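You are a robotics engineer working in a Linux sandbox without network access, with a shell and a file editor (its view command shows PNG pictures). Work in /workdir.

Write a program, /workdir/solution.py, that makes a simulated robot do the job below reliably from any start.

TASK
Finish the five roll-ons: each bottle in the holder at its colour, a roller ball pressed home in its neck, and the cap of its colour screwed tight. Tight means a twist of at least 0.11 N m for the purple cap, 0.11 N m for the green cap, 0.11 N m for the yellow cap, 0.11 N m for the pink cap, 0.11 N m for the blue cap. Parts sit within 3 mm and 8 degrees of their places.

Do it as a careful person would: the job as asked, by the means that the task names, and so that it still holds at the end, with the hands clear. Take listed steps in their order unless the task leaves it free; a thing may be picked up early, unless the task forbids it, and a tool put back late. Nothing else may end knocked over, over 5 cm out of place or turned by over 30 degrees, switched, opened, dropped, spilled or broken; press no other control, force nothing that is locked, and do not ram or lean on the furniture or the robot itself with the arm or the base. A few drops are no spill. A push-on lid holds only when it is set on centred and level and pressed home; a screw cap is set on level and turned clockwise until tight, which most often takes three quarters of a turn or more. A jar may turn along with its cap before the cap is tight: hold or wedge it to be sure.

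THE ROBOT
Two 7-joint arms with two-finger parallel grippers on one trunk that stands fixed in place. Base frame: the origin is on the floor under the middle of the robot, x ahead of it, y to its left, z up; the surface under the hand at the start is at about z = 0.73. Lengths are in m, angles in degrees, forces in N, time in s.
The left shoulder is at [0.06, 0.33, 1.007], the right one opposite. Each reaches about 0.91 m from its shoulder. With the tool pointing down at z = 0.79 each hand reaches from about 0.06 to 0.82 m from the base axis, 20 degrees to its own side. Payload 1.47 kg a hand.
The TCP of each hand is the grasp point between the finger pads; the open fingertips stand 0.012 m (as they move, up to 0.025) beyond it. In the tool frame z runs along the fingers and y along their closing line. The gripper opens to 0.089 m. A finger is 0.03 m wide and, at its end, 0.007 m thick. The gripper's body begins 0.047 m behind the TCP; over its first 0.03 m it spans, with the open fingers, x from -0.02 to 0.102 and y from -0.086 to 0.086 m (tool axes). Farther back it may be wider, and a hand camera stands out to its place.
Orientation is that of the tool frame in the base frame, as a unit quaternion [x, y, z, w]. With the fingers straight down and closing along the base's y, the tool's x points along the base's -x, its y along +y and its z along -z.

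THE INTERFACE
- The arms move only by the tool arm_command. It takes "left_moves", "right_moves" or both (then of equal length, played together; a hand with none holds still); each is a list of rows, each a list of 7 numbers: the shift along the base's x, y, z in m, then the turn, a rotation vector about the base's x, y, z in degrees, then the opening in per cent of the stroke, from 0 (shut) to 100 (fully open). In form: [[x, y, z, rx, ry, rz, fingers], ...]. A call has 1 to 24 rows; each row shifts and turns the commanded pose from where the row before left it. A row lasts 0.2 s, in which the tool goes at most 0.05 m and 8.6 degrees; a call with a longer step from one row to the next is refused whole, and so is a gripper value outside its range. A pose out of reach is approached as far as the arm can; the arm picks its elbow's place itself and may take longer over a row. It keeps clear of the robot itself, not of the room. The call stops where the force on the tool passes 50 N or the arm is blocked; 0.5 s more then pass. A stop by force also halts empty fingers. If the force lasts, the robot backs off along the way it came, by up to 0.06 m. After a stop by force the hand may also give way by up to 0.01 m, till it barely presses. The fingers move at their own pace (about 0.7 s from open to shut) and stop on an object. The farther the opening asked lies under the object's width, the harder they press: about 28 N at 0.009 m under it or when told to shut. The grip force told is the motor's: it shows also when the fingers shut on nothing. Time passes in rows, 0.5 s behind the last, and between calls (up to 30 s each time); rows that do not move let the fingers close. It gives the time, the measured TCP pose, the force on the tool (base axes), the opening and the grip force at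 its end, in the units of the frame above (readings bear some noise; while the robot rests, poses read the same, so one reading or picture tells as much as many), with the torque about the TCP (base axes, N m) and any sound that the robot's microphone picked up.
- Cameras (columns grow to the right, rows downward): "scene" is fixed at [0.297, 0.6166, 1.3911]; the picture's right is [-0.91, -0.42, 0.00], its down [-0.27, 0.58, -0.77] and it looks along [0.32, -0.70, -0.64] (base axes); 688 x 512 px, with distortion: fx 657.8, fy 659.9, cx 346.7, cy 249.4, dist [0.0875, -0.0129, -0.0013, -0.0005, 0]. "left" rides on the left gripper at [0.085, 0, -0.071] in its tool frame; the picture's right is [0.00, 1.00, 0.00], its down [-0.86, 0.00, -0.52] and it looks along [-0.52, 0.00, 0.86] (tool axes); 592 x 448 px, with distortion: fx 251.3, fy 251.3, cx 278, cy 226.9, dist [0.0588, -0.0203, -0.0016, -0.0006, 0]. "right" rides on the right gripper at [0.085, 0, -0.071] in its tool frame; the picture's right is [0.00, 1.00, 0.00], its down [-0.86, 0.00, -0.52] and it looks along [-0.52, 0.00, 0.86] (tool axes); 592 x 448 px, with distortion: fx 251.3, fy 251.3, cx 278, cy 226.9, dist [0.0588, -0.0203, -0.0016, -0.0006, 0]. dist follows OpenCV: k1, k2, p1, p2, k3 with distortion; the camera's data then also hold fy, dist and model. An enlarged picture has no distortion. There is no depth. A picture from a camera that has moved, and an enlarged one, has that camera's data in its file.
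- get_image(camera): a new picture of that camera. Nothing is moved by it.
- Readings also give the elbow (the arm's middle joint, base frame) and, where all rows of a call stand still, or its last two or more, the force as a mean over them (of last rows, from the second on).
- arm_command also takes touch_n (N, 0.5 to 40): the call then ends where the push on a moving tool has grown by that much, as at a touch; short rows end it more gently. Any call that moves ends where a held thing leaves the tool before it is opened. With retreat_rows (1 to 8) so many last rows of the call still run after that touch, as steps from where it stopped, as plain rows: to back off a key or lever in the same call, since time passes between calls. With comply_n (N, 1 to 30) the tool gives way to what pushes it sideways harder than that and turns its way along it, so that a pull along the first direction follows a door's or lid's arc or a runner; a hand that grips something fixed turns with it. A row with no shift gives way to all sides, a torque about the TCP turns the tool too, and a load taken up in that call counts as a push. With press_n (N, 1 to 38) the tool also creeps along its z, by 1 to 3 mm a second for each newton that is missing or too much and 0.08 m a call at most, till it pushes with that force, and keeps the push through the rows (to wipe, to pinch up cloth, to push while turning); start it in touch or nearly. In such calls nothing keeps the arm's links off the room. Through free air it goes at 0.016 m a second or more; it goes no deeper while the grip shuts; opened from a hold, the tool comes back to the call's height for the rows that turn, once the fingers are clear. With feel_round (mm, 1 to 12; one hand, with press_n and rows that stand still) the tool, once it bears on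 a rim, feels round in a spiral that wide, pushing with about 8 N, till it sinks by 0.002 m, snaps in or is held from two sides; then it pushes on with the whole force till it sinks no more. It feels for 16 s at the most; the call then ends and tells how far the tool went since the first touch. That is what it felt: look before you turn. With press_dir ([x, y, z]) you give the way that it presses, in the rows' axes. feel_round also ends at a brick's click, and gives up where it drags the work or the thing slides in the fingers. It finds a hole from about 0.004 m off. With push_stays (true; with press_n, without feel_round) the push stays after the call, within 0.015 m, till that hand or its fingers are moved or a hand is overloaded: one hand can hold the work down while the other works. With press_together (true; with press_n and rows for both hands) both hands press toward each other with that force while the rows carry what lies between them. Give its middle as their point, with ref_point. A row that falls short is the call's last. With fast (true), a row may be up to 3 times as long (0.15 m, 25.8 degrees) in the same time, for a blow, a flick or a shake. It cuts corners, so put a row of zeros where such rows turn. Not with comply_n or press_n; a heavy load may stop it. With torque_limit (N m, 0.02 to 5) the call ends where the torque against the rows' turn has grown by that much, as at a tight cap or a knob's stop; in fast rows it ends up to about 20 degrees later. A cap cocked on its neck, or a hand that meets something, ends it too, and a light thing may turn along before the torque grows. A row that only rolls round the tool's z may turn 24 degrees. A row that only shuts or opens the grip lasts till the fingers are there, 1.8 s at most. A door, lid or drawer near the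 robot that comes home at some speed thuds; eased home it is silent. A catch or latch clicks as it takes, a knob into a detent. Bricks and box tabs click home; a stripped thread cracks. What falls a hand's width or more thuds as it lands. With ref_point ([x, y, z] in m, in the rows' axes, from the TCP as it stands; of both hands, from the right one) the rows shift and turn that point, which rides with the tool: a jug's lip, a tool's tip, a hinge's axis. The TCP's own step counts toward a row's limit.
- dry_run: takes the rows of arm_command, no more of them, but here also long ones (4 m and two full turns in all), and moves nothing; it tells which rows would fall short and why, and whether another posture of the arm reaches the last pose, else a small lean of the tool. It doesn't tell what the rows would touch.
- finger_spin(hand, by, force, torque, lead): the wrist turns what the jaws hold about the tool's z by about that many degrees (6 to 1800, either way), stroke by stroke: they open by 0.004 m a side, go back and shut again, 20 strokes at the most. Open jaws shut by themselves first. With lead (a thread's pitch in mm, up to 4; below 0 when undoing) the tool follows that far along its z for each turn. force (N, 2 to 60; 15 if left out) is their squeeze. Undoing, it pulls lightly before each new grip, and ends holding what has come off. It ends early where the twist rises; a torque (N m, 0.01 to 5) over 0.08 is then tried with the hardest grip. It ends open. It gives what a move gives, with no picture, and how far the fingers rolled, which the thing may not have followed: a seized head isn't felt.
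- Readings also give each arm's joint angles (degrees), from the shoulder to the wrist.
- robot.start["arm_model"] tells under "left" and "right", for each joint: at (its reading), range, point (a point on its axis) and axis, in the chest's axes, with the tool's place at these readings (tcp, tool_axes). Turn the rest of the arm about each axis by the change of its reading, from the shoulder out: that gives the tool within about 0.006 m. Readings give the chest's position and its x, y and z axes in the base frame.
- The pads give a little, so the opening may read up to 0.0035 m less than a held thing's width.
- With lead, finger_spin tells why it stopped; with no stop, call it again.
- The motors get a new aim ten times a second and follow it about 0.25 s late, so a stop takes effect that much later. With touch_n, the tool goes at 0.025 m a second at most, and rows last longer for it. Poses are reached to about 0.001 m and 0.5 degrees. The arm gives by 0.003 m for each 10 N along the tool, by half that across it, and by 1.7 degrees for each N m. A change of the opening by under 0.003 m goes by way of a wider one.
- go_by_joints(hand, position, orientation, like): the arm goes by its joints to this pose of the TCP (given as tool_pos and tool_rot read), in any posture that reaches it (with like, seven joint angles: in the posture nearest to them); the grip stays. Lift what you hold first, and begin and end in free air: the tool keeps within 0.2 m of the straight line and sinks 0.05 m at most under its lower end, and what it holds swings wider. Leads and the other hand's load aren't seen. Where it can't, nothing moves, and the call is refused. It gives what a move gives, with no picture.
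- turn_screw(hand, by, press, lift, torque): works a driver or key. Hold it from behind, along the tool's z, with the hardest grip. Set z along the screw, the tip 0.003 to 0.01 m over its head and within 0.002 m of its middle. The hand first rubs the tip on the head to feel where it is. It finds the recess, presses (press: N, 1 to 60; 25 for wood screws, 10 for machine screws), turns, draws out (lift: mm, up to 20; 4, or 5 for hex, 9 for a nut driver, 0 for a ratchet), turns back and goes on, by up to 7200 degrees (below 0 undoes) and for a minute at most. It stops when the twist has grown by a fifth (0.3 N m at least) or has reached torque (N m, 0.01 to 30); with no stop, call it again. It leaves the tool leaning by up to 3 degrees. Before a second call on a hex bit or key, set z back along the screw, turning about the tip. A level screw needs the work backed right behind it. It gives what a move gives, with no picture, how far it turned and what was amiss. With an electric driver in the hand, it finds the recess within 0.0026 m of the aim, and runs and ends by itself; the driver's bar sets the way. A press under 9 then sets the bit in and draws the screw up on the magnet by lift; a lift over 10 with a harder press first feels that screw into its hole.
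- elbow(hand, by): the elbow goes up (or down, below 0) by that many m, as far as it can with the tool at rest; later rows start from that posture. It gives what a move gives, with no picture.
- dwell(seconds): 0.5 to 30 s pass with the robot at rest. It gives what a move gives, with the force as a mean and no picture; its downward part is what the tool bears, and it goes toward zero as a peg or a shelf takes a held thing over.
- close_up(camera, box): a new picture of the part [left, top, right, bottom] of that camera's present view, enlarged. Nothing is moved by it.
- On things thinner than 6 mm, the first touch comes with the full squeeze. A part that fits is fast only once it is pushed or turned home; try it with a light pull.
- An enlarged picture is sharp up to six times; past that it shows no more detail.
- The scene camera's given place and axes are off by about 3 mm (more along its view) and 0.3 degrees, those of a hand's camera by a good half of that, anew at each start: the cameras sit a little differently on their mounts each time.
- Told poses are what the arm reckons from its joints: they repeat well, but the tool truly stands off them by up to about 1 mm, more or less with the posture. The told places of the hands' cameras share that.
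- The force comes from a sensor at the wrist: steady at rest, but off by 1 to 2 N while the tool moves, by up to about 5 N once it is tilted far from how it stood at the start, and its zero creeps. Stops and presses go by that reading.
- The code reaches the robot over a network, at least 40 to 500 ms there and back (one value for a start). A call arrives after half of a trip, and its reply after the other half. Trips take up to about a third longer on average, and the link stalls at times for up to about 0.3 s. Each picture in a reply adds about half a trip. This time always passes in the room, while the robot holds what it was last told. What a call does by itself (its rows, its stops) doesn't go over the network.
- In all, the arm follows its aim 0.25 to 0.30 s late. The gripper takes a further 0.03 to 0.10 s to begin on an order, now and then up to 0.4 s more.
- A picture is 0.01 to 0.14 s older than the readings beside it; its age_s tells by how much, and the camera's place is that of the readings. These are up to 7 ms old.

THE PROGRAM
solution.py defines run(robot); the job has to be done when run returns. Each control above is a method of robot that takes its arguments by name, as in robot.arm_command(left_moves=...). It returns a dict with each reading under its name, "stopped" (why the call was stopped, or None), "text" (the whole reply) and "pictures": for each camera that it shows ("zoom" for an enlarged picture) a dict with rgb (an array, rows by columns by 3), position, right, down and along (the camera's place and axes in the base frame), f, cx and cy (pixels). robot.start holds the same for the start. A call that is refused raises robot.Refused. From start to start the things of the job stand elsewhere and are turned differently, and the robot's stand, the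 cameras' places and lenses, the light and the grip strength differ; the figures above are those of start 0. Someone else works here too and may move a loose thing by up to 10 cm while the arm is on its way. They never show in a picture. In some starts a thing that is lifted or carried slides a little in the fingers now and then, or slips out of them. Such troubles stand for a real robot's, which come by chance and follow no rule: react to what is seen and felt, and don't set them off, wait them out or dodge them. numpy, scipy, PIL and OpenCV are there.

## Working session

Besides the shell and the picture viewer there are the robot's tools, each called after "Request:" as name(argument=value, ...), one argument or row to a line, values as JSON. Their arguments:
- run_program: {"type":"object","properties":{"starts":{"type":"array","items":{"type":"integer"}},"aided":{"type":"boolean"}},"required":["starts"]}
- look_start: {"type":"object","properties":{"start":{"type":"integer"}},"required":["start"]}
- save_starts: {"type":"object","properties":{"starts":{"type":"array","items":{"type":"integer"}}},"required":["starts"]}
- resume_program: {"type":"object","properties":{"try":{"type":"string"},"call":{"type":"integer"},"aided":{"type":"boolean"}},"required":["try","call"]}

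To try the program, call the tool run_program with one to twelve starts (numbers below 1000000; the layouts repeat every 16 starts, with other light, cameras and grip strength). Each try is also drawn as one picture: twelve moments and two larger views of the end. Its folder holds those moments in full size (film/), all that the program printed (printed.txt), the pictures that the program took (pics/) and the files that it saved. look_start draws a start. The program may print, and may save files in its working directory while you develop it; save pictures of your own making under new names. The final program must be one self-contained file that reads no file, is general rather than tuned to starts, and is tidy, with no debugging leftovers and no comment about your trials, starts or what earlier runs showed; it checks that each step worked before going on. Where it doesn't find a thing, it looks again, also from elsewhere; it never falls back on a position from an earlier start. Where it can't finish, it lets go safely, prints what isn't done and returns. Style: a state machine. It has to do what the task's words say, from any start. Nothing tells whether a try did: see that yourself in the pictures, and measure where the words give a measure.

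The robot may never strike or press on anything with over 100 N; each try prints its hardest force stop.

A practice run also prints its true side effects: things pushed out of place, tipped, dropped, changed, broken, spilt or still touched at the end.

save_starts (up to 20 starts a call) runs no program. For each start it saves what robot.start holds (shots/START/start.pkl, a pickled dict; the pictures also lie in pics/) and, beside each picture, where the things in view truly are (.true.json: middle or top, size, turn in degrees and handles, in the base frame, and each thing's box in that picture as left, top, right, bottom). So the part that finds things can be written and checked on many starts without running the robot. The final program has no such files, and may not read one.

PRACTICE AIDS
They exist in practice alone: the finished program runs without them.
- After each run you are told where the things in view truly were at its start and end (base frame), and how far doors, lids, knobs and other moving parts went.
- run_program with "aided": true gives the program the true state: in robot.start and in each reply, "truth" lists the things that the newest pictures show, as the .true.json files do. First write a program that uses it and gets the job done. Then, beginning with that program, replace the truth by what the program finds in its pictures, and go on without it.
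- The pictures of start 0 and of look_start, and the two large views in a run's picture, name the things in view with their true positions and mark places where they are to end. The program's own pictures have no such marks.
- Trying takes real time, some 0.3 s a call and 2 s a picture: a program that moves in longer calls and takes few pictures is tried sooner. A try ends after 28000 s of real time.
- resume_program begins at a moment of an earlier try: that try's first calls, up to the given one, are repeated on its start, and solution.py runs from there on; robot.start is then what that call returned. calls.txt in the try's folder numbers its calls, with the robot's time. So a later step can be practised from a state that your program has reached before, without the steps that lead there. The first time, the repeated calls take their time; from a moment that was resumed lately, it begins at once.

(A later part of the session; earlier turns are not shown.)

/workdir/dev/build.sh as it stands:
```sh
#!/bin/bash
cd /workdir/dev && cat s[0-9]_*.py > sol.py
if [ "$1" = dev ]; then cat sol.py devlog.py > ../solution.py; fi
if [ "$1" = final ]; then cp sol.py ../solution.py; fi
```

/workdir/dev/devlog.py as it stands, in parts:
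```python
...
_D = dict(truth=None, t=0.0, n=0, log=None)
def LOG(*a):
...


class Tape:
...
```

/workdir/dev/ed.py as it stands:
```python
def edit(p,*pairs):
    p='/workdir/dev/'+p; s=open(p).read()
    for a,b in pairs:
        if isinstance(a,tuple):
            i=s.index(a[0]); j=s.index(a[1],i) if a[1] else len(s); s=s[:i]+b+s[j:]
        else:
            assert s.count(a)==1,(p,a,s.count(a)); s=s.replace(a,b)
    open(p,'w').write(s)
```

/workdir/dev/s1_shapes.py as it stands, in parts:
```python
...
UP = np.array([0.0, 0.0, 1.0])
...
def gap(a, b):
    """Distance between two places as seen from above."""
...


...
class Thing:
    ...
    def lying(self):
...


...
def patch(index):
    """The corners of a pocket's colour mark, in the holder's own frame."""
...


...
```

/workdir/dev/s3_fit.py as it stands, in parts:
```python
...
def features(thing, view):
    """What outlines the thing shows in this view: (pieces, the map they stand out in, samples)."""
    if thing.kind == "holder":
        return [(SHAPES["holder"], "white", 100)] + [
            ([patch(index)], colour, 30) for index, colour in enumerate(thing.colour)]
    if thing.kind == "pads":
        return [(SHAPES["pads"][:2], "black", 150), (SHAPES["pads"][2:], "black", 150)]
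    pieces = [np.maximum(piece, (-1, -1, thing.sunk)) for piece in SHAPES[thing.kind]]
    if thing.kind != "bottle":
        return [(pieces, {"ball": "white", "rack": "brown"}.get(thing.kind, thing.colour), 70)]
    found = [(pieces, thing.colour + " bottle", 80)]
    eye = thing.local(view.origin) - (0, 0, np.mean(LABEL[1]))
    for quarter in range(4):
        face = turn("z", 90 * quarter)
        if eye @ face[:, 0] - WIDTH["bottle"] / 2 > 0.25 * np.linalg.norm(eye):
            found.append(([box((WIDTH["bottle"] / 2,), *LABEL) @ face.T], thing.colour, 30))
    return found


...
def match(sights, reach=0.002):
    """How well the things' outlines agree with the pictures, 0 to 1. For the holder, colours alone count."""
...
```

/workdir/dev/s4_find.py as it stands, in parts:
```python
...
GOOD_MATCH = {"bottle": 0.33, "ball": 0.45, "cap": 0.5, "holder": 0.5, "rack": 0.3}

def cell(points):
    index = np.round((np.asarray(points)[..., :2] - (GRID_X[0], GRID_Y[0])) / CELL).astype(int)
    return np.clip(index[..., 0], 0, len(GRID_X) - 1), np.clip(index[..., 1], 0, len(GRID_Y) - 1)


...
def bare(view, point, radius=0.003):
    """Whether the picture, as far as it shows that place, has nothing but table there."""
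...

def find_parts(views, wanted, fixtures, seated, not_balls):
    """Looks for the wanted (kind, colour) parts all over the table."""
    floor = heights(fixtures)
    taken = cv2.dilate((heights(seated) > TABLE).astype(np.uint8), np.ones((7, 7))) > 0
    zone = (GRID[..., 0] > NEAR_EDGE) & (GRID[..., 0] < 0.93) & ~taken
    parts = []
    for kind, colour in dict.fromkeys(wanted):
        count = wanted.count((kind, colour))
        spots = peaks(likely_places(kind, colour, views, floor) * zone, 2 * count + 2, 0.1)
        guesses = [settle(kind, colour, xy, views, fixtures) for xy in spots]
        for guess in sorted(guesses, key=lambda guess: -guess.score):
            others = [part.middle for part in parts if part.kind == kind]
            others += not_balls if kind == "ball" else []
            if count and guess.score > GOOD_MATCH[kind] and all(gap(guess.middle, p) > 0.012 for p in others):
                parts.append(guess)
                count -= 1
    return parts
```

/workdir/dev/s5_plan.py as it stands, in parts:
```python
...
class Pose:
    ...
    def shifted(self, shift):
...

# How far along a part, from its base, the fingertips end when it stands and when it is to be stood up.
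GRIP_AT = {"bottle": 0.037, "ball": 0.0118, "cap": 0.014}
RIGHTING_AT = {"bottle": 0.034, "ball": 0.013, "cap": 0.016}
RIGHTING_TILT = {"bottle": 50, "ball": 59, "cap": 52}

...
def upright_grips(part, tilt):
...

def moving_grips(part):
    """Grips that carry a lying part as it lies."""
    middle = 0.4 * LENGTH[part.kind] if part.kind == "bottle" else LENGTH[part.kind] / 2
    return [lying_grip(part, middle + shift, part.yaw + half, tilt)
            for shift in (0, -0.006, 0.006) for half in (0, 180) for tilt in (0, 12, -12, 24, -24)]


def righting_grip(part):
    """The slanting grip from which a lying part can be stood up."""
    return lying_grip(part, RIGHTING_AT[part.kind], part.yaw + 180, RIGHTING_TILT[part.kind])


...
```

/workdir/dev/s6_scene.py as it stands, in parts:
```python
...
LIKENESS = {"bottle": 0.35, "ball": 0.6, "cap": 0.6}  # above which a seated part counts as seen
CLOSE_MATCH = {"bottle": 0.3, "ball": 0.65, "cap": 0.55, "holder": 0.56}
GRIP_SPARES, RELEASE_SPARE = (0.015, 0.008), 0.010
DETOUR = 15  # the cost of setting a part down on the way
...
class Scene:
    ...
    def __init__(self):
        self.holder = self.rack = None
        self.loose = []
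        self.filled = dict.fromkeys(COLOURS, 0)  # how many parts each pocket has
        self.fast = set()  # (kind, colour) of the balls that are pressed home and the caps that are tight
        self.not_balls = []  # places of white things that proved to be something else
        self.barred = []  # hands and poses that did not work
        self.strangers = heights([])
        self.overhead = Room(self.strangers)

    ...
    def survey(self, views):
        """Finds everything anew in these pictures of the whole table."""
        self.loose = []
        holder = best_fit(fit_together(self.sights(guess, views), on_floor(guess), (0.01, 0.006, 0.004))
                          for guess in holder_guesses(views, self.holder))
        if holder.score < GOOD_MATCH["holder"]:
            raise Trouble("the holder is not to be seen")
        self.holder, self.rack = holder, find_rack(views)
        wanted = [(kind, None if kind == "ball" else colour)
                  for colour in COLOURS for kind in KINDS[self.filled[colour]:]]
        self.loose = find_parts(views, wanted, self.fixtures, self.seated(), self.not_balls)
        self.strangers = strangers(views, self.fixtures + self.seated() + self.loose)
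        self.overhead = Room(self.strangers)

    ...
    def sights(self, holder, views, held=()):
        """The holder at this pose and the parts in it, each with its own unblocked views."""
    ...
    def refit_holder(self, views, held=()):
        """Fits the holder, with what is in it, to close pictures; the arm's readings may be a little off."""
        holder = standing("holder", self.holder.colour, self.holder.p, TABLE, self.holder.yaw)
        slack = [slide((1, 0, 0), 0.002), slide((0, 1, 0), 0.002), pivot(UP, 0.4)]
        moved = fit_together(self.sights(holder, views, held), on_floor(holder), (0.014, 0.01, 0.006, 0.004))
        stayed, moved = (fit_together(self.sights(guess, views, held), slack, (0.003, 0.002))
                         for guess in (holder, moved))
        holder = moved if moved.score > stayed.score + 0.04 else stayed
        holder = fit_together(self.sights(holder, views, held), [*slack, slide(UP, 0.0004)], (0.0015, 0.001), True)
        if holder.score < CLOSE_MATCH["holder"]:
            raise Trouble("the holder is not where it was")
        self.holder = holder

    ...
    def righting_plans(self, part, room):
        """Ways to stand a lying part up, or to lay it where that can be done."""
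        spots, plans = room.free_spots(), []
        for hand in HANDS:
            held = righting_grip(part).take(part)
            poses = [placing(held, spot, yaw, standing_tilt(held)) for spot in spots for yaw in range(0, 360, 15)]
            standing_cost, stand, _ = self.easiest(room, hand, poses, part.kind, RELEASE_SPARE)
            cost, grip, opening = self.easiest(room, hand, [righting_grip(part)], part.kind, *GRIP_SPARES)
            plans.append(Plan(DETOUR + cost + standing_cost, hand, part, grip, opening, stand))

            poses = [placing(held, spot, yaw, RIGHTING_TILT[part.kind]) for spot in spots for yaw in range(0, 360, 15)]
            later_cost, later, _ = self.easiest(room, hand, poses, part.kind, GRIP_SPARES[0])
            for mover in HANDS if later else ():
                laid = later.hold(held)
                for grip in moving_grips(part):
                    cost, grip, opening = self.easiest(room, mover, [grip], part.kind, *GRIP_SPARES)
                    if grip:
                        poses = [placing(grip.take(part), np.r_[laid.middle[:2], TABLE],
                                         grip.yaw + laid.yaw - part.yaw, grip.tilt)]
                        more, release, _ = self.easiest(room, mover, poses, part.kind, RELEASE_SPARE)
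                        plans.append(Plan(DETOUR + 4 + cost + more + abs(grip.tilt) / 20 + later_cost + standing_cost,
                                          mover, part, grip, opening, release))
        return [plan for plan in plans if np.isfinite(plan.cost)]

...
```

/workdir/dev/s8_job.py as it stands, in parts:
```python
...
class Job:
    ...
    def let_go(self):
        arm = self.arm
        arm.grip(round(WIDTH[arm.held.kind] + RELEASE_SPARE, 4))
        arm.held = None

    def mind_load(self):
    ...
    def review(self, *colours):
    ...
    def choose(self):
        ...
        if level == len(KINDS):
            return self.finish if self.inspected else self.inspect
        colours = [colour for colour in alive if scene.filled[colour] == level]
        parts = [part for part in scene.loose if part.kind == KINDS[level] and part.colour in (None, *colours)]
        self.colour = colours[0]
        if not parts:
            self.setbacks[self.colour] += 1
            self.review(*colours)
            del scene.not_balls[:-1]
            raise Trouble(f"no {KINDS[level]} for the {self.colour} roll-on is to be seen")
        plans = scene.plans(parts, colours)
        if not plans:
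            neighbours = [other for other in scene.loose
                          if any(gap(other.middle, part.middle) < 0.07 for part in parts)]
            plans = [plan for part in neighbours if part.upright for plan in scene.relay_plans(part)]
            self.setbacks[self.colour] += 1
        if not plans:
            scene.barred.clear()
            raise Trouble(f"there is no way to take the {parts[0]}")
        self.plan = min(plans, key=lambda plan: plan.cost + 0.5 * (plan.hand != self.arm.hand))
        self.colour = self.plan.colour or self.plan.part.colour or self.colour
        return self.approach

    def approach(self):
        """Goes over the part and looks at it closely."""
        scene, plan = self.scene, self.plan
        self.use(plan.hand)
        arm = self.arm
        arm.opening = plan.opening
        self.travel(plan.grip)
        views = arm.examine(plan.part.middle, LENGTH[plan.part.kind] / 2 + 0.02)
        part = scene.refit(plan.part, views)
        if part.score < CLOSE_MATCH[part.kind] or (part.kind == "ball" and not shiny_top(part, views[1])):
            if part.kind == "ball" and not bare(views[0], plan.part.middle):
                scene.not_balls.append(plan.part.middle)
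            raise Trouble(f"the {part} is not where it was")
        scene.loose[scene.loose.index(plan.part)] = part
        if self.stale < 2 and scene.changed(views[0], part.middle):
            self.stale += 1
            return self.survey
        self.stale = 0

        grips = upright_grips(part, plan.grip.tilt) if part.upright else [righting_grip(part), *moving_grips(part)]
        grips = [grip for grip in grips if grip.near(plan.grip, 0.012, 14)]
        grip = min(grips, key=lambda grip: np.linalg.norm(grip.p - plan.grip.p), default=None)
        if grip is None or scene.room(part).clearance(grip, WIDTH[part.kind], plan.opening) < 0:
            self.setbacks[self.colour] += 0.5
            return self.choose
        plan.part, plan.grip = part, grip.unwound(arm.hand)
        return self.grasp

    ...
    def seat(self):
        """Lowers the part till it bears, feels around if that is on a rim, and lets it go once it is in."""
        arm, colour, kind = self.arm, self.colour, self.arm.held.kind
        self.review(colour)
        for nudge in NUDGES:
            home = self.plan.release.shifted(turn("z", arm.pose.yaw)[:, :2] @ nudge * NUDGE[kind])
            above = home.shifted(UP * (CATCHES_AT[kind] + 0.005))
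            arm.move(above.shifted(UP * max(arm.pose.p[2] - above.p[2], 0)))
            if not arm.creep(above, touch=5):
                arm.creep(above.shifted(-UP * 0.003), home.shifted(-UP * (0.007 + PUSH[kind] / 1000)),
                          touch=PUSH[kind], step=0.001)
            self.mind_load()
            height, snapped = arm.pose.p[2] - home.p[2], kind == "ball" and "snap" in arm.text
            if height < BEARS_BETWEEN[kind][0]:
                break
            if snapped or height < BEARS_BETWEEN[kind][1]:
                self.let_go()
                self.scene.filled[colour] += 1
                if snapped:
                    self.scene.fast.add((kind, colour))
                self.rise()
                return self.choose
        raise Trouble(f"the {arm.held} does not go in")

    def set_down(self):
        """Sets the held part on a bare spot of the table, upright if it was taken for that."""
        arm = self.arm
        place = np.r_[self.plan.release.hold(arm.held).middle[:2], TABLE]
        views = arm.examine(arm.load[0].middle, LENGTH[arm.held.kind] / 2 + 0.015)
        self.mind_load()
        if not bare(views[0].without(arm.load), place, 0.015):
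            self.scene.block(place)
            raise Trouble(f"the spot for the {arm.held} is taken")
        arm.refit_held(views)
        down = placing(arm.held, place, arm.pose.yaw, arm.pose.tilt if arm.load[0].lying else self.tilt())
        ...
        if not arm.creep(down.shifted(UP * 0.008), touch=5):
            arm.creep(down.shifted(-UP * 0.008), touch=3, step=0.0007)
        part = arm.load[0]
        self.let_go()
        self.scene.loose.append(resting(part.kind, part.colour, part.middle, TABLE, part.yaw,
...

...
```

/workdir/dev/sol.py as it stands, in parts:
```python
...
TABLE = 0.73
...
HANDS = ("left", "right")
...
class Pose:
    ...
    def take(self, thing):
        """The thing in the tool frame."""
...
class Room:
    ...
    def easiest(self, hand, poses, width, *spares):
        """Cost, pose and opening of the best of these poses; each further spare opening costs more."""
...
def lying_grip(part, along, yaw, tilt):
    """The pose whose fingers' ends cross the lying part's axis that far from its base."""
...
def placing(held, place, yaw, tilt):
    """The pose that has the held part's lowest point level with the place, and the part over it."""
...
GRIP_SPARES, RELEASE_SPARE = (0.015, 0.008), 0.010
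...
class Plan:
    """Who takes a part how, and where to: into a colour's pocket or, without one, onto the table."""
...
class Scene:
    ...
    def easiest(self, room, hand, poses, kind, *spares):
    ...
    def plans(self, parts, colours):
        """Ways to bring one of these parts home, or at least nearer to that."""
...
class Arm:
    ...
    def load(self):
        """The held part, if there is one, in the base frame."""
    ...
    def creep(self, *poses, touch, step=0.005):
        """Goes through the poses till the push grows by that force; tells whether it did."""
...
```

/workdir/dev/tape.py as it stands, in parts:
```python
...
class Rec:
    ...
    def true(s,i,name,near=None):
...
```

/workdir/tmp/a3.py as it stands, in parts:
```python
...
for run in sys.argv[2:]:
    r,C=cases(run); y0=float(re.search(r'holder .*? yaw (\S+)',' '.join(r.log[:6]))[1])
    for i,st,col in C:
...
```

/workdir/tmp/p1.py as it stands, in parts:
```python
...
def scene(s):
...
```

```bash
cd /workdir && ls shots | tr '\n' ' '; python3 - <<'E'
import json,glob,numpy as np
P={}
for s in range(16):
    f=glob.glob(f'/workdir/shots/{s}/pics/*scene.true.json') or glob.glob(f'/workdir/shots/{s}/**/*scene.true.json',recursive=True)
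    d=json.load(open(f[0])); d=d if isinstance(d,list) else d.get('things',d)
    for t in d:
        k=t['name'].split()[-1]
        if k in('bottle','cap','ball','holder') and 'centre' in t: P.setdefault(k,[]).append(t['centre']+[t['tilt'],s])
for k,v in P.items():
    v=np.array(v); print(k,len(v),v[:,:2].min(0),v[:,:2].max(0),[(int(x[4]),int(x[3])) for x in v if x[3]>20])
E
```

```text
0 1 10 11 12 13 14 15 2 3 4 5 6 7 8 9 holder 16 [ 0.445 -0.069] [0.626 0.124] []
bottle 80 [0.34  0.003] [0.818 0.492] []
ball 80 [ 0.538 -0.304] [0.837 0.297] [(0, 97), (1, 97), (10, 97), (11, 97)]
cap 80 [ 0.33  -0.369] [0.78  0.004] []
```

```bash
cd /workdir/dev && python3 - <<'E'
from ed import edit
edit('s3_fit.py',("([patch(index)], colour, 30)","([patch(index)], colour, 60)"))
edit('s4_find.py',
("def find_parts(views, wanted, fixtures, seated, not_balls):","def find_parts(views, wanted, fixtures, seated, doubts):"),
(("        for guess in sorted(guesses, key=lambda guess: -guess.score):",None),'''        for guess in guesses:
            guess.score -= DOUBT * sum(gap(guess.middle, doubt.middle) < 0.012 for doubt in doubts)
        for guess in sorted(guesses, key=lambda guess: -guess.score):
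            apart = all(gap(guess.middle, part.middle) > 0.012 for part in parts if part.kind == kind)
            if count and apart and guess.score > GOOD_MATCH[kind]:
                parts.append(guess)
                count -= 1
    return parts
'''),
("\n\n\ndef cell(points):","\nDOUBT = 0.2  # taken off a find's match for each time that it has come to nothing\n\n\ndef cell(points):"))
edit('s6_scene.py',
("        self.not_balls = []  # places of white things that proved to be something else\n","        self.doubts = []  # finds that came to nothing\n"),
("self.not_balls)","self.doubts)"),
('{"bottle": 0.3, "ball": 0.65, "cap": 0.55, "holder": 0.56}','{"bottle": 0.3, "ball": 0.54, "cap": 0.55, "holder": 0.6}'),
('''        if holder.score < CLOSE_MATCH["holder"]:''','''        if match(self.sights(holder, views, held)[:1]) < CLOSE_MATCH["holder"]:'''))
edit('s8_job.py',
("            del scene.not_balls[:-1]\n","            scene.doubts.clear()\n"),
("            scene.barred.clear()\n","            scene.barred.clear()\n            scene.doubts += parts\n"),
("""            if part.kind == "ball" and not bare(views[0], plan.part.middle):
                scene.not_balls.append(plan.part.middle)
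""","""            scene.doubts.append(plan.part)
"""))
E
./build.sh dev; cd ..; sed -i "s/r.log\[:6\]/r.log[:30]/" tmp/a3.py; (python3 tmp/a3.py 1.5 011_start7 011_start2 > tmp/o1.txt &  python3 tmp/a3.py 1.5 011_start3 011_start5 > tmp/o2.txt; wait); cat tmp/o1.txt tmp/o2.txt
```

```text
[0. 2.] 30 [ 0.89 -0.64 -0.21 -0.05  0.88  0.34] [0.42 0.22 0.23 0.16 0.05] 0.77
[0. 7.] 27 [-0.33  1.04  0.    0.27  0.86  0.36] [0.4  0.26 0.21 0.09 0.05] 0.74
[1. 2.] 15 [ 0.28  0.47 -0.25 -0.26  0.93  0.3 ] [0.28 0.24 0.22 0.16 0.04] 0.86
[1. 7.] 18 [-0.26  0.12 -0.08  0.19  0.91  0.29] [0.34 0.26 0.21 0.13 0.08] 0.74
011_start5 53 CHECK pink [-0.86  1.96 -0.35  0.06  0.97  0.18  0.    5.  ]
[0. 3.] 30 [-0.34  0.15  0.3   0.16  0.89  0.36] [0.29 0.22 0.24 0.12 0.04] 0.82
[0. 5.] 28 [-0.38  1.5   0.14  0.19  0.88  0.36] [0.37 0.17 0.2  0.13 0.04] 0.83
[1. 3.] 16 [-0.35 -0.17 -0.17  0.06  0.91  0.28] [0.37 0.19 0.15 0.12 0.05] 0.81
[1. 5.] 18 [ 0.34 -0.06 -0.49 -0.28  0.91  0.29] [0.45 0.39 0.36 0.19 0.05] 0.82
```

```bash
cd /workdir && sed -n 326,336p runs/011_start0/calls.txt | cut -c1-150; grep -n "PLAN roller\|!!" runs/011_start0/dev.txt | cut -c1-190; cat > dev/t_lying.py <<'E'


class T(Job):
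    n = 0
    def choose(self):
        global moving_grips
        sc = self.scene
        balls = [p for p in sc.loose if p.kind == 'ball' and p.lying]
        if not balls or self.n >= 22: return self.finish
        part = balls[0]; self.setbacks.clear()
        along = (0.019, 0.026)[self.n % 2]
        moving_grips = lambda part: [lying_grip(part, along, part.yaw + half, tilt) for half in (0, 180) for tilt in (0, 12, -12, 24, -24)]
        room = sc.room(part); plans = []
        for grip in moving_grips(part):
            cost, grip, opening = sc.easiest(room, 'left', [grip], 'ball', *GRIP_SPARES)
            if grip:
                spots = [np.array([0.45, y, TABLE]) for y in (0.16, 0.3)]
                spot = max(spots, key=lambda s: gap(s, part.p))
                poses = [placing(grip.take(part), spot, yaw, grip.tilt) for yaw in (-20, 20)]
                more, rel, _ = sc.easiest(room, 'left', poses, 'ball', RELEASE_SPARE)
                plans.append(Plan(cost + more + abs(grip.tilt) / 20, 'left', part, grip, opening, rel))
        self.plan = min(plans, key=lambda p: p.cost); self.colour = 'blue'
        LOG('TRIAL', self.n, along, self.plan.grip.tilt)
        return self.approach
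    def grasp(self):
        self.n += 1
        return super().grasp()


def run(robot):
    _D['log'] = open('dev.txt', 'w')
    for h in HANDS: robot.start.setdefault('pictures', {})[h] = robot.get_image(camera=h)['pictures'][h]
    try:
        T(Tape(robot)).run()
    except Exception:
        traceback.print_exc(); LOG(traceback.format_exc())
E
cat dev/sol.py dev/devlog.py dev/t_lying.py > solution.py
```

```text
326 573.4 s arm_command
327 578.4 s arm_command
328 582.4 s arm_command
329 583.7 s dwell
330 583.9 s get_image
331 584.4 s close_up
332 589.1 s arm_command
333 590.3 s dwell
334 590.6 s get_image
335 591.0 s close_up
336 592.9 s arm_command
111:[ 150  258.7]   !! Trouble the blue bottle does not go in
180:[ 245  422.5] PLAN roller ball left cost 1.5 grip [0.7813 0.0323 0.7661] 345/24 open 0.03 -> yellow [0.6166 0.0124 0.8402] 330/24
198:[ 266  460.1] PLAN roller ball right cost 1.1 grip [ 0.7341 -0.1156  0.7755] 60/16 open 0.03 -> pink [ 0.6255 -0.0533  0.8426] 30/16
216:[ 288  503.3] PLAN roller ball right cost 0.8 grip [ 0.7288 -0.0702  0.7755] 15/16 open 0.03 -> green [0.6139 0.0612 0.8426] 30/16
234:[ 309  539.1] PLAN roller ball right cost 1.7 grip [ 0.7833 -0.0299  0.7651] 15/31 open 0.03 -> purple [0.6073 0.1104 0.8399] 60/31
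252:[ 331  583.7] PLAN roller ball left cost 21.8 grip [0.7313 0.1581 0.7591] 96/-12 open 0.03 -> None [0.3712 0.282  0.7591] 0/-12
259:[ 340  606.5]   !! Trouble the left arm was stopped on its way: stopped in row 14 (left hand): the held thing left the tool; the commanded pose is now the measured one
274:[ 363  645.0] PLAN roller ball right cost 16.2 grip [0.3887 0.2774 0.7571] 353/59 open 0.03 -> None [ 0.378  -0.1276  0.7586] 30/-38
277:[ 367  651.9] PLAN roller ball left cost 21.2 grip [0.4161 0.2732 0.7571] -4/0 open 0.03 -> None [ 0.3542 -0.1395  0.7571] -165/0
288:[ 385  691.9] PLAN roller ball left cost 16.3 grip [ 0.3432 -0.1429  0.7571] 16/59 open 0.03 -> None [0.378  0.1316 0.7586] 330/-38
291:[ 390  701.2]   !! Trouble the roller ball is not where it was
305:[ 413  739.4] PLAN roller ball right cost 21.5 grip [ 0.3988 -0.1293  0.7571] 15/0 open 0.03 -> None [0.354  0.282  0.7571] 180/0
316:[ 430  782.0] PLAN roller ball right cost 16.2 grip [0.342  0.2824 0.7571] 360/59 open 0.03 -> None [ 0.378  -0.1276  0.7586] 30/-38
319:[ 435  793.2]   !! OutOfReach the right arm does not get to its place
331:[ 455  827.0] PLAN roller ball left cost 20.7 grip [0.3649 0.2834 0.7572] 360/0 open 0.03 -> None [ 0.3658 -0.1365  0.7572] 15/0
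337:[ 463  847.0]   !! Trouble the roller ball is no longer in the fingers
341:[ 464  847.9]   !! Trouble the left arm was stopped on its way: stopped in row 1 (left hand): the held thing left the tool; the commanded pose is now the measured one
360:[ 491  890.4] PLAN roller ball right cost 16.2 grip [0.3669 0.2837 0.7571] 354/59 open 0.03 -> None [ 0.378  -0.1276  0.7586] 30/-38
362:[ 494  898.0]   !! OutOfReach the right arm does not get to its place
375:[ 515  932.6] PLAN roller ball left cost 20.3 grip [0.3928 0.2822 0.7571] 5/0 open 0.03 -> None [0.3642 0.2778 0.7571] -45/0
386:[ 532  971.4] PLAN roller ball right cost 16.2 grip [0.3728 0.2696 0.7571] 135/59 open 0.03 -> None [ 0.378  -0.1276  0.7586] 30/-38
400:[ 553 1018.1] PLAN roller ball right cost 0.0 grip [ 0.3603 -0.1375  0.7669] 30/0 open 0.03 -> blue [ 0.6386 -0.1085  0.8419] 15/0
```

Request:
resume_program(
  try="011_start0",
  call=328,
  aided=true,
)

```text
start 0: the program ran to its end; ended at 734 s after 76 calls; force stops 0; side effects: none; picture: runs/012_start0/film.png
truly, at the start (base frame, m): bottle holder middle [0.626, 0.008, 0.746], turned -84.0 degrees; purple bottle middle [0.512, 0.257, 0.766], turned 12.0 degrees; green bottle middle [0.76, 0.149, 0.766], turned -21.0 degrees; yellow bottle middle [0.611, 0.298, 0.766], turned 4.0 degrees; pink bottle middle [0.381, 0.098, 0.766], turned 137.0 degrees; blue bottle middle [0.721, 0.22, 0.766], turned 87.0 degrees; roller ball middle [0.733, 0.147, 0.738], turned 152.0 degrees; purple cap middle [0.625, -0.272, 0.747], turned 103.0 degrees; roller ball middle [0.791, 0.031, 0.743], turned -69.0 degrees; green cap middle [0.576, -0.205, 0.747], turned 19.0 degrees; roller ball middle [0.796, -0.026, 0.743],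 turned -120.0 degrees; yellow cap middle [0.537, -0.022, 0.747], turned 162.0 degrees; roller ball middle [0.736, -0.067, 0.75], turned 93.0 degrees; pink cap middle [0.648, -0.217, 0.747], turned 123.0 degrees; roller ball middle [0.738, -0.108, 0.75], turned 93.0 degrees; blue cap middle [0.461, -0.255, 0.747], turned 59.0 degrees
truly, at the end (base frame, m): bottle holder middle [0.626, 0.008, 0.746], turned -84.0 degrees; purple bottle middle [0.614, 0.122, 0.778], turned 6.0 degrees; green bottle middle [0.62, 0.065, 0.778], turned -84.0 degrees; yellow bottle middle [0.626, 0.007, 0.778], turned -84.0 degrees; pink bottle middle [0.632, -0.05, 0.778], turned 96.0 degrees; blue bottle middle [0.638, -0.107, 0.778], turned 96.0 degrees; roller ball middle [0.449, 0.157, 0.738], turned 35.0 degrees; roller ball middle [0.626, 0.007, 0.818], turned -84.0 degrees; roller ball middle [0.614, 0.122, 0.818], turned -74.0 degrees; yellow cap middle [0.537, -0.022, 0.747], turned 162.0 degrees; roller ball middle [0.62, 0.065, 0.818], turned 108.0 degrees; blue cap middle [0.461, -0.255, 0.747], turned 59.0 degrees; thumb nut middle [0.55, 0.417, 0.737], turned 90.0 degrees; blue peg middle [0.39, -0.678, 0.754], turned 90.0 degrees; roller strip middle [0.733, -0.025, 0.738], turned -87.0 degrees; mallet head middle [0.675, 0.41, 0.741], turned 90.0 degrees
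carry: the left arm was stopped on its way: stopped in row 16 (left hand): the held thing left the tool; the commanded pose is now the measured one
Traceback (most recent call last):
  File "solution.py", line 1840, in run
    T(Tape(robot)).run()
    ~~~~~~~~~~~~~~~~~~^^
  File "solution.py", line 1319, in run
    state = state()
  File "solution.py", line 1828, in choose
    self.plan = min(plans, key=lambda p: p.cost); self.colour = 'blue'
                ~~~^^^^^^^^^^^^^^^^^^^^^^^^^^^^^
ValueError: min() iterable argument is empty
```

```bash
cd /workdir && cut -c1-190 runs/012_start0/dev.txt | grep -v "cap \[\|bottle \["
```

```text
[   0  582.4] SURVEY None right
[   5  589.1]     camera left True [ 1.5  0.9 -0.2]
[  15  606.1]      elbow [-14.8, -43.0, -9.3, 147.1, -6.1, 75.7, -20.1]
[  19  609.7]     camera right True [-0.2 -0.9 -0.5]
[  27  621.5]      holder [0.6256 0.0067 0.73  ] yaw -83.9 score 0.71 | err [-0.4 -1.3  0. ] true yaw -84 tilt 0
[  27  621.5]      roller ball [0.7358 0.1475 0.7384] yaw -90 tilt 97.0 score 0.93 | err [-0.2  0.5  0.4] true yaw 170 tilt 97
[  27  621.5]      roller ball [0.737  0.4168 0.7384] yaw 7 tilt 97.0 score 0.60 | err [  1.  269.8   0.4] true yaw 170 tilt 97
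[  27  621.5]      roller ball [0.673  0.4195 0.7384] yaw 41 tilt 97.0 score 0.59 | err [-63.  272.5   0.4] true yaw 170 tilt 97
[  27  621.5]      roller ball [0.8392 0.6231 0.7384] yaw 98 tilt 97.0 score 0.55 | err [103.2 476.1   0.4] true yaw 170 tilt 97
[  27  621.5] TRIAL 0 0.019 -24
[  27  621.5] APPROACH blue right
[  29  637.2]      elbow [-3.3, -44.5, -17.8, 146.5, -12.7, 77.3, -13.4]
[  33  642.9]     refit roller ball [0.7359 0.1469 0.7384] yaw -90 tilt 97.0 score 0.92 | err [-0.1 -0.1  0.4] true yaw 170 tilt 97
[  33  642.9] GRASP blue left
[  35  651.0]     arm_command 5  [] [0.7365, 0.1508, 0.7595] [-0.8, 0.5, 0.1] 0.03
[  37  655.0] CARRY blue left
[  38  659.3]     arm_command  stopped in row 16 (left hand): the held thing left the tool; the commanded pose is now the ['heard: thud'] [0.4534, 0.2984, 0.8816] [-0.5, 0.4, -0.4] 0.0
[  38  659.3]   !! Trouble the left arm was stopped on its way: stopped in row 16 (left hand): the held thing left the tool; the commanded pose is now the measured one
[  38  659.3] RECOVER blue left
[  38  659.3] SURVEY blue left
[  55  685.1]      holder [0.6255 0.0069 0.73  ] yaw -83.8 score 0.82 | err [-0.5 -1.1  0. ] true yaw -84 tilt 0
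[  55  685.1]      roller ball [0.4988 0.2716 0.7384] yaw 8 tilt 97.0 score 0.94 | err [-1.2  0.6  0.4] true yaw 85 tilt 97
[  55  685.1]      roller ball [0.9085 0.634  0.7384] yaw -84 tilt 97.0 score 0.59 | err [408.5 363.    0.4] true yaw 85 tilt 97
[  55  685.1]      roller ball [0.9096 0.6487 0.7384] yaw -84 tilt 97.0 score 0.59 | err [409.6 377.7   0.4] true yaw 85 tilt 97
[  55  685.1]      roller ball [0.9074 0.622  0.7384] yaw 71 tilt 97.0 score 0.59 | err [407.4 351.    0.4] true yaw 85 tilt 97
[  55  685.1]      roller ball [0.6714 0.4141 0.743 ] yaw 0 tilt 0.0 score 0.56 | err [171.4 143.1   5. ] true yaw 85 tilt 97
[  55  685.1] TRIAL 1 0.026 0
[  55  685.1] APPROACH blue right
[  57  698.9]      elbow [-26.1, -42.2, -0.3, 146.9, -0.2, 75.6, -26.5]
[  61  703.2]     refit roller ball [0.4996 0.2711 0.7384] yaw 9 tilt 97.0 score 0.83 | err [-0.4  0.1  0.4] true yaw 85 tilt 97
[  61  703.2] GRASP blue left
[  63  711.3]     arm_command 5  [] [0.5123, 0.2735, 0.7568] [-1.0, 0.6, -0.1] 0.03
[  65  715.3] CARRY blue left
[  66  717.4] SET_DOWN blue left
[  69  718.6]     held roller ball [0.4507 0.16   0.8603] yaw -20 tilt 97.5 score 0.00 | err [-0.3 -0.   0.3] true yaw 58 tilt 97 in hand [-12.8   0.   18.5] w 0.0148
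[  71  726.3]     arm_command 5  [] [0.4619, 0.1556, 0.7637] [-1.0, 0.4, -0.2] 0.0148
[  72  729.5]     arm_command 3 stopped in row 12 (left hand): the force on the tool changed by as much as was asked; the  [] [0.4618, 0.1555, 0.7571] [-1.1, 0.6, -0.1] 0.0148
[  72  729.5]     let go [-0.3 -0.1  0. ] w 0.0148
[  74  733.5] Traceback (most recent call last):
  File "solution.py", line 1840, in run
    T(Tape(robot)).run()
    ~~~~~~~~~~~~~~~~~~^^
  File "solution.py", line 1319, in run
    state = state()
  File "solution.py", line 1828, in choose
    self.plan = min(plans, key=lambda p: p.cost); self.colour = 'blue'
                ~~~^^^^^^^^^^^^^^^^^^^^^^^^^^^^^
ValueError: min() iterable argument is empty
```

```bash
cd /workdir && sed -i 's/part = balls\[0\];/part = min(balls, key=lambda b: gap(b.p, (0.55, 0.2)));/' dev/t_lying.py && sed -i 's/for yaw in (-20, 20)\]/for yaw in (-20, 20, -50)]/; s/along = (0.019, 0.026)\[self.n % 2\]/along = (0.026, 0.019, 0.026, 0.013)[self.n % 4]/; s/self.n >= 22/self.n >= 24/' dev/t_lying.py && cat dev/sol.py dev/devlog.py dev/t_lying.py > solution.py
```

```text
(no output)
```

Request:
resume_program(
  try="011_start0",
  call=328,
  aided=true,
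)

```text
start 0: the program ran to its end; ended at 1514 s after 494 calls; force stops 0; side effects: none; picture: runs/013_start0/film.png
truly, at the start (base frame, m): bottle holder middle [0.626, 0.008, 0.746], turned -84.0 degrees; purple bottle middle [0.512, 0.257, 0.766], turned 12.0 degrees; green bottle middle [0.76, 0.149, 0.766], turned -21.0 degrees; yellow bottle middle [0.611, 0.298, 0.766], turned 4.0 degrees; pink bottle middle [0.381, 0.098, 0.766], turned 137.0 degrees; blue bottle middle [0.721, 0.22, 0.766], turned 87.0 degrees; roller ball middle [0.733, 0.147, 0.738], turned 152.0 degrees; purple cap middle [0.625, -0.272, 0.747], turned 103.0 degrees; roller ball middle [0.791, 0.031, 0.743], turned -69.0 degrees; green cap middle [0.576, -0.205, 0.747], turned 19.0 degrees; roller ball middle [0.796, -0.026, 0.743], turned -120.0 degrees; yellow cap middle [0.537, -0.022, 0.747], turned 162.0 degrees; roller ball middle [0.736, -0.067, 0.75], turned 93.0 degrees; pink cap middle [0.648, -0.217, 0.747], turned 123.0 degrees; roller ball middle [0.738, -0.108, 0.75], turned 93.0 degrees; blue cap middle [0.461, -0.255, 0.747], turned 59.0 degrees
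truly, at the end (base frame, m): bottle holder middle [0.626, 0.008, 0.746], turned -84.0 degrees; purple bottle middle [0.614, 0.122, 0.778], turned 6.0 degrees; green bottle middle [0.62, 0.065, 0.778], turned -84.0 degrees; yellow bottle middle [0.626, 0.007, 0.778], turned -84.0 degrees; pink bottle middle [0.632, -0.05, 0.778], turned 96.0 degrees; blue bottle middle [0.638, -0.107, 0.778], turned 96.0 degrees; roller ball middle [0.449, 0.158, 0.738], turned 64.0 degrees; purple cap middle [0.625, -0.272, 0.747], turned 103.0 degrees; roller ball middle [0.626, 0.007, 0.818], turned -84.0 degrees; green cap middle [0.576, -0.205, 0.747], turned 19.0 degrees; roller ball middle [0.614, 0.122, 0.818], turned -74.0 degrees; yellow cap middle [0.537, -0.022, 0.747], turned 162.0 degrees; roller ball middle [0.62, 0.065, 0.818], turned 108.0 degrees; pink cap middle [0.648, -0.217, 0.747], turned 123.0 degrees; roller ball middle [0.632, -0.049, 0.818], turned 63.0 degrees; blue cap middle [0.461, -0.255, 0.747], turned 59.0 degrees
Not done: the purple roll-on (no bottle, no ball, no cap).
Not done: the green roll-on (no bottle, no ball, no cap).
Not done: the yellow roll-on (no bottle, no ball, no cap).
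Not done: the pink roll-on (no bottle, no ball, no cap).
Not done: the blue roll-on (no bottle, no ball, no cap).
0 of 5 roll-ons are finished.
```

```bash
cd /workdir; grep "TRIAL\|held \|left the tool\|!!" runs/013_start0/dev.txt | sed 's/.*TRIAL/TRIAL/; s/.*held roller.*err/   err/' | cut -c1-120 | paste - - | head -40
```

```text
TRIAL 0 0.026 -12	TRIAL 0 0.026 -24
   err [0.1 0.2 0.5] true yaw 61 tilt 97 in hand [11.   0.  18.1] w 0.0172	TRIAL 1 0.019 0
   err [-0.2 -0.4 -0.6] true yaw 59 tilt 97 in hand [ 5.8 -0.  18.2] w 0.0172	TRIAL 2 0.026 0
   err [ 0.1 -0.5 -0.6] true yaw 61 tilt 97 in hand [13.3 -0.  18.1] w 0.0144	TRIAL 3 0.013 0
   err [-0.1 -0.2  0.1] true yaw 60 tilt 97 in hand [ 0.2  0.  18.1] w 0.0172	TRIAL 4 0.026 0
   err [ 0.   0.1 -0.8] true yaw 60 tilt 97 in hand [13.   0.  18.3] w 0.0144	TRIAL 5 0.019 0
   err [ 0.2 -0.5 -0.6] true yaw 60 tilt 97 in hand [ 6.7 -0.  17.7] w 0.0172	TRIAL 6 0.026 0
   err [0.1 0.  0.2] true yaw 60 tilt 97 in hand [13.2 -0.  18.2] w 0.0144	TRIAL 7 0.013 0
   err [0.3 0.3 0.4] true yaw 60 tilt 97 in hand [ 0.6  0.  18.5] w 0.0172	TRIAL 8 0.026 0
   err [ 0.   0.4 -0.6] true yaw 60 tilt 97 in hand [12.8  0.  18.6] w 0.0144	TRIAL 9 0.019 0
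   err [-0.1 -0.1  0.3] true yaw 59 tilt 97 in hand [ 6.3  0.  18.4] w 0.0172	TRIAL 10 0.026 0
   err [-0.6  0.2 -0.6] true yaw 56 tilt 97 in hand [13.2  0.  18.8] w 0.0148	TRIAL 11 0.013 0
   err [ 0.4  0.3 -0.4] true yaw 67 tilt 97 in hand [ 0.4 -0.  18.4] w 0.0172	TRIAL 12 0.026 0
   err [-0.1  0.   0.3] true yaw 66 tilt 96 in hand [13.1  0.  19.3] w 0.0148	TRIAL 13 0.019 0
   err [ 0.5 -0.4 -0.8] true yaw 65 tilt 97 in hand [ 6.8 -0.  18.3] w 0.0172	TRIAL 14 0.026 0
   err [-0.6  0.5  0. ] true yaw 65 tilt 97 in hand [13.1  0.  17.9] w 0.0144	TRIAL 15 0.013 0
   err [-0.1  0.3  0.3] true yaw 65 tilt 97 in hand [ 0.7 -0.  18.5] w 0.0172	TRIAL 16 0.026 0
   err [ 0.1 -0.4 -0.6] true yaw 65 tilt 97 in hand [12.8  0.  18.3] w 0.0148	TRIAL 17 0.019 0
   err [ 0.2  0.4 -0.7] true yaw 66 tilt 97 in hand [ 5.3  0.  18.6] w 0.0172	TRIAL 18 0.026 0
   err [-0.2 -0.5 -0.8] true yaw 65 tilt 97 in hand [13.   0.  18.7] w 0.0148	TRIAL 19 0.013 0
   err [-0.5 -0.4 -0.3] true yaw 64 tilt 97 in hand [-0.2 -0.  18.2] w 0.0172	TRIAL 20 0.026 0
   err [-0.3 -0.1 -0.6] true yaw 66 tilt 97 in hand [13.1 -0.  19.9] w 0.0148	TRIAL 21 0.019 0
   err [ 0.   0.  -0.5] true yaw 66 tilt 96 in hand [ 6.   0.  18.8] w 0.0172	TRIAL 22 0.026 0
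   err [ 0.4 -0.4 -0.9] true yaw 65 tilt 97 in hand [13.1  0.  18.7] w 0.0148	TRIAL 23 0.013 0
   err [-0.6 -0.5 -1.5] true yaw 63 tilt 97 in hand [-0.4  0.  17.9] w 0.0172	
```

```bash
cd /workdir/dev && python3 - <<'E'
from ed import edit
edit('s5_plan.py',
(("def moving_grips(part):","def righting_grip(part):"),'''def moving_grips(part):
    """Grips that carry a lying part as it lies, each with its cost."""
    return [(rank + abs(tilt) / 20, lying_grip(part, along, part.yaw + half, tilt))
            for rank, along in enumerate(MOVING_AT[part.kind]) for half in (0, 180) for tilt in (0, 12, -12, 24, -24)]


'''),
('''# How far along a part, from its base, the fingertips end when it stands and when it is to be stood up.
''','''# How far along a part, from its base, the fingertips end: when it stands, when it is to be stood up,
# and when it is carried lying. A ball is held best by its body, clear of its flange.
'''),
('RIGHTING_TILT = {','MOVING_AT = {"bottle": (0.029, 0.021, 0.037), "ball": (0.027, 0.02, 0.013, 0.006), "cap": (0.0175, 0.01, 0.025)}\nRIGHTING_TILT = {'))
edit('s6_scene.py',
("for grip in moving_grips(part):","for extra, grip in moving_grips(part):"),
("""                        plans.append(Plan(DETOUR + 4 + cost + more + abs(grip.tilt) / 20 + later_cost + standing_cost,
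""","""                        plans.append(Plan(DETOUR + 4 + extra + cost + more + later_cost + standing_cost,
"""))
edit('s8_job.py',
("""        grips = upright_grips(part, plan.grip.tilt) if part.upright else [righting_grip(part), *moving_grips(part)]
""","""        grips = (upright_grips(part, plan.grip.tilt) if part.upright
                 else [righting_grip(part), *(grip for _, grip in moving_grips(part))])
"""),
("""            arm.creep(down.shifted(-UP * 0.008), touch=3, step=0.0007)
""","""            arm.creep(down.shifted(-UP * 0.008), touch=3, step=0.0007)
        self.mind_load()
"""),
("""            arm.held = None
            self.review(self.colour)""","""            self.let_go()
            self.review(self.colour)"""))
E
./build.sh dev; cd ..; python3 -c "import solution"
```

```text
(no output)
```

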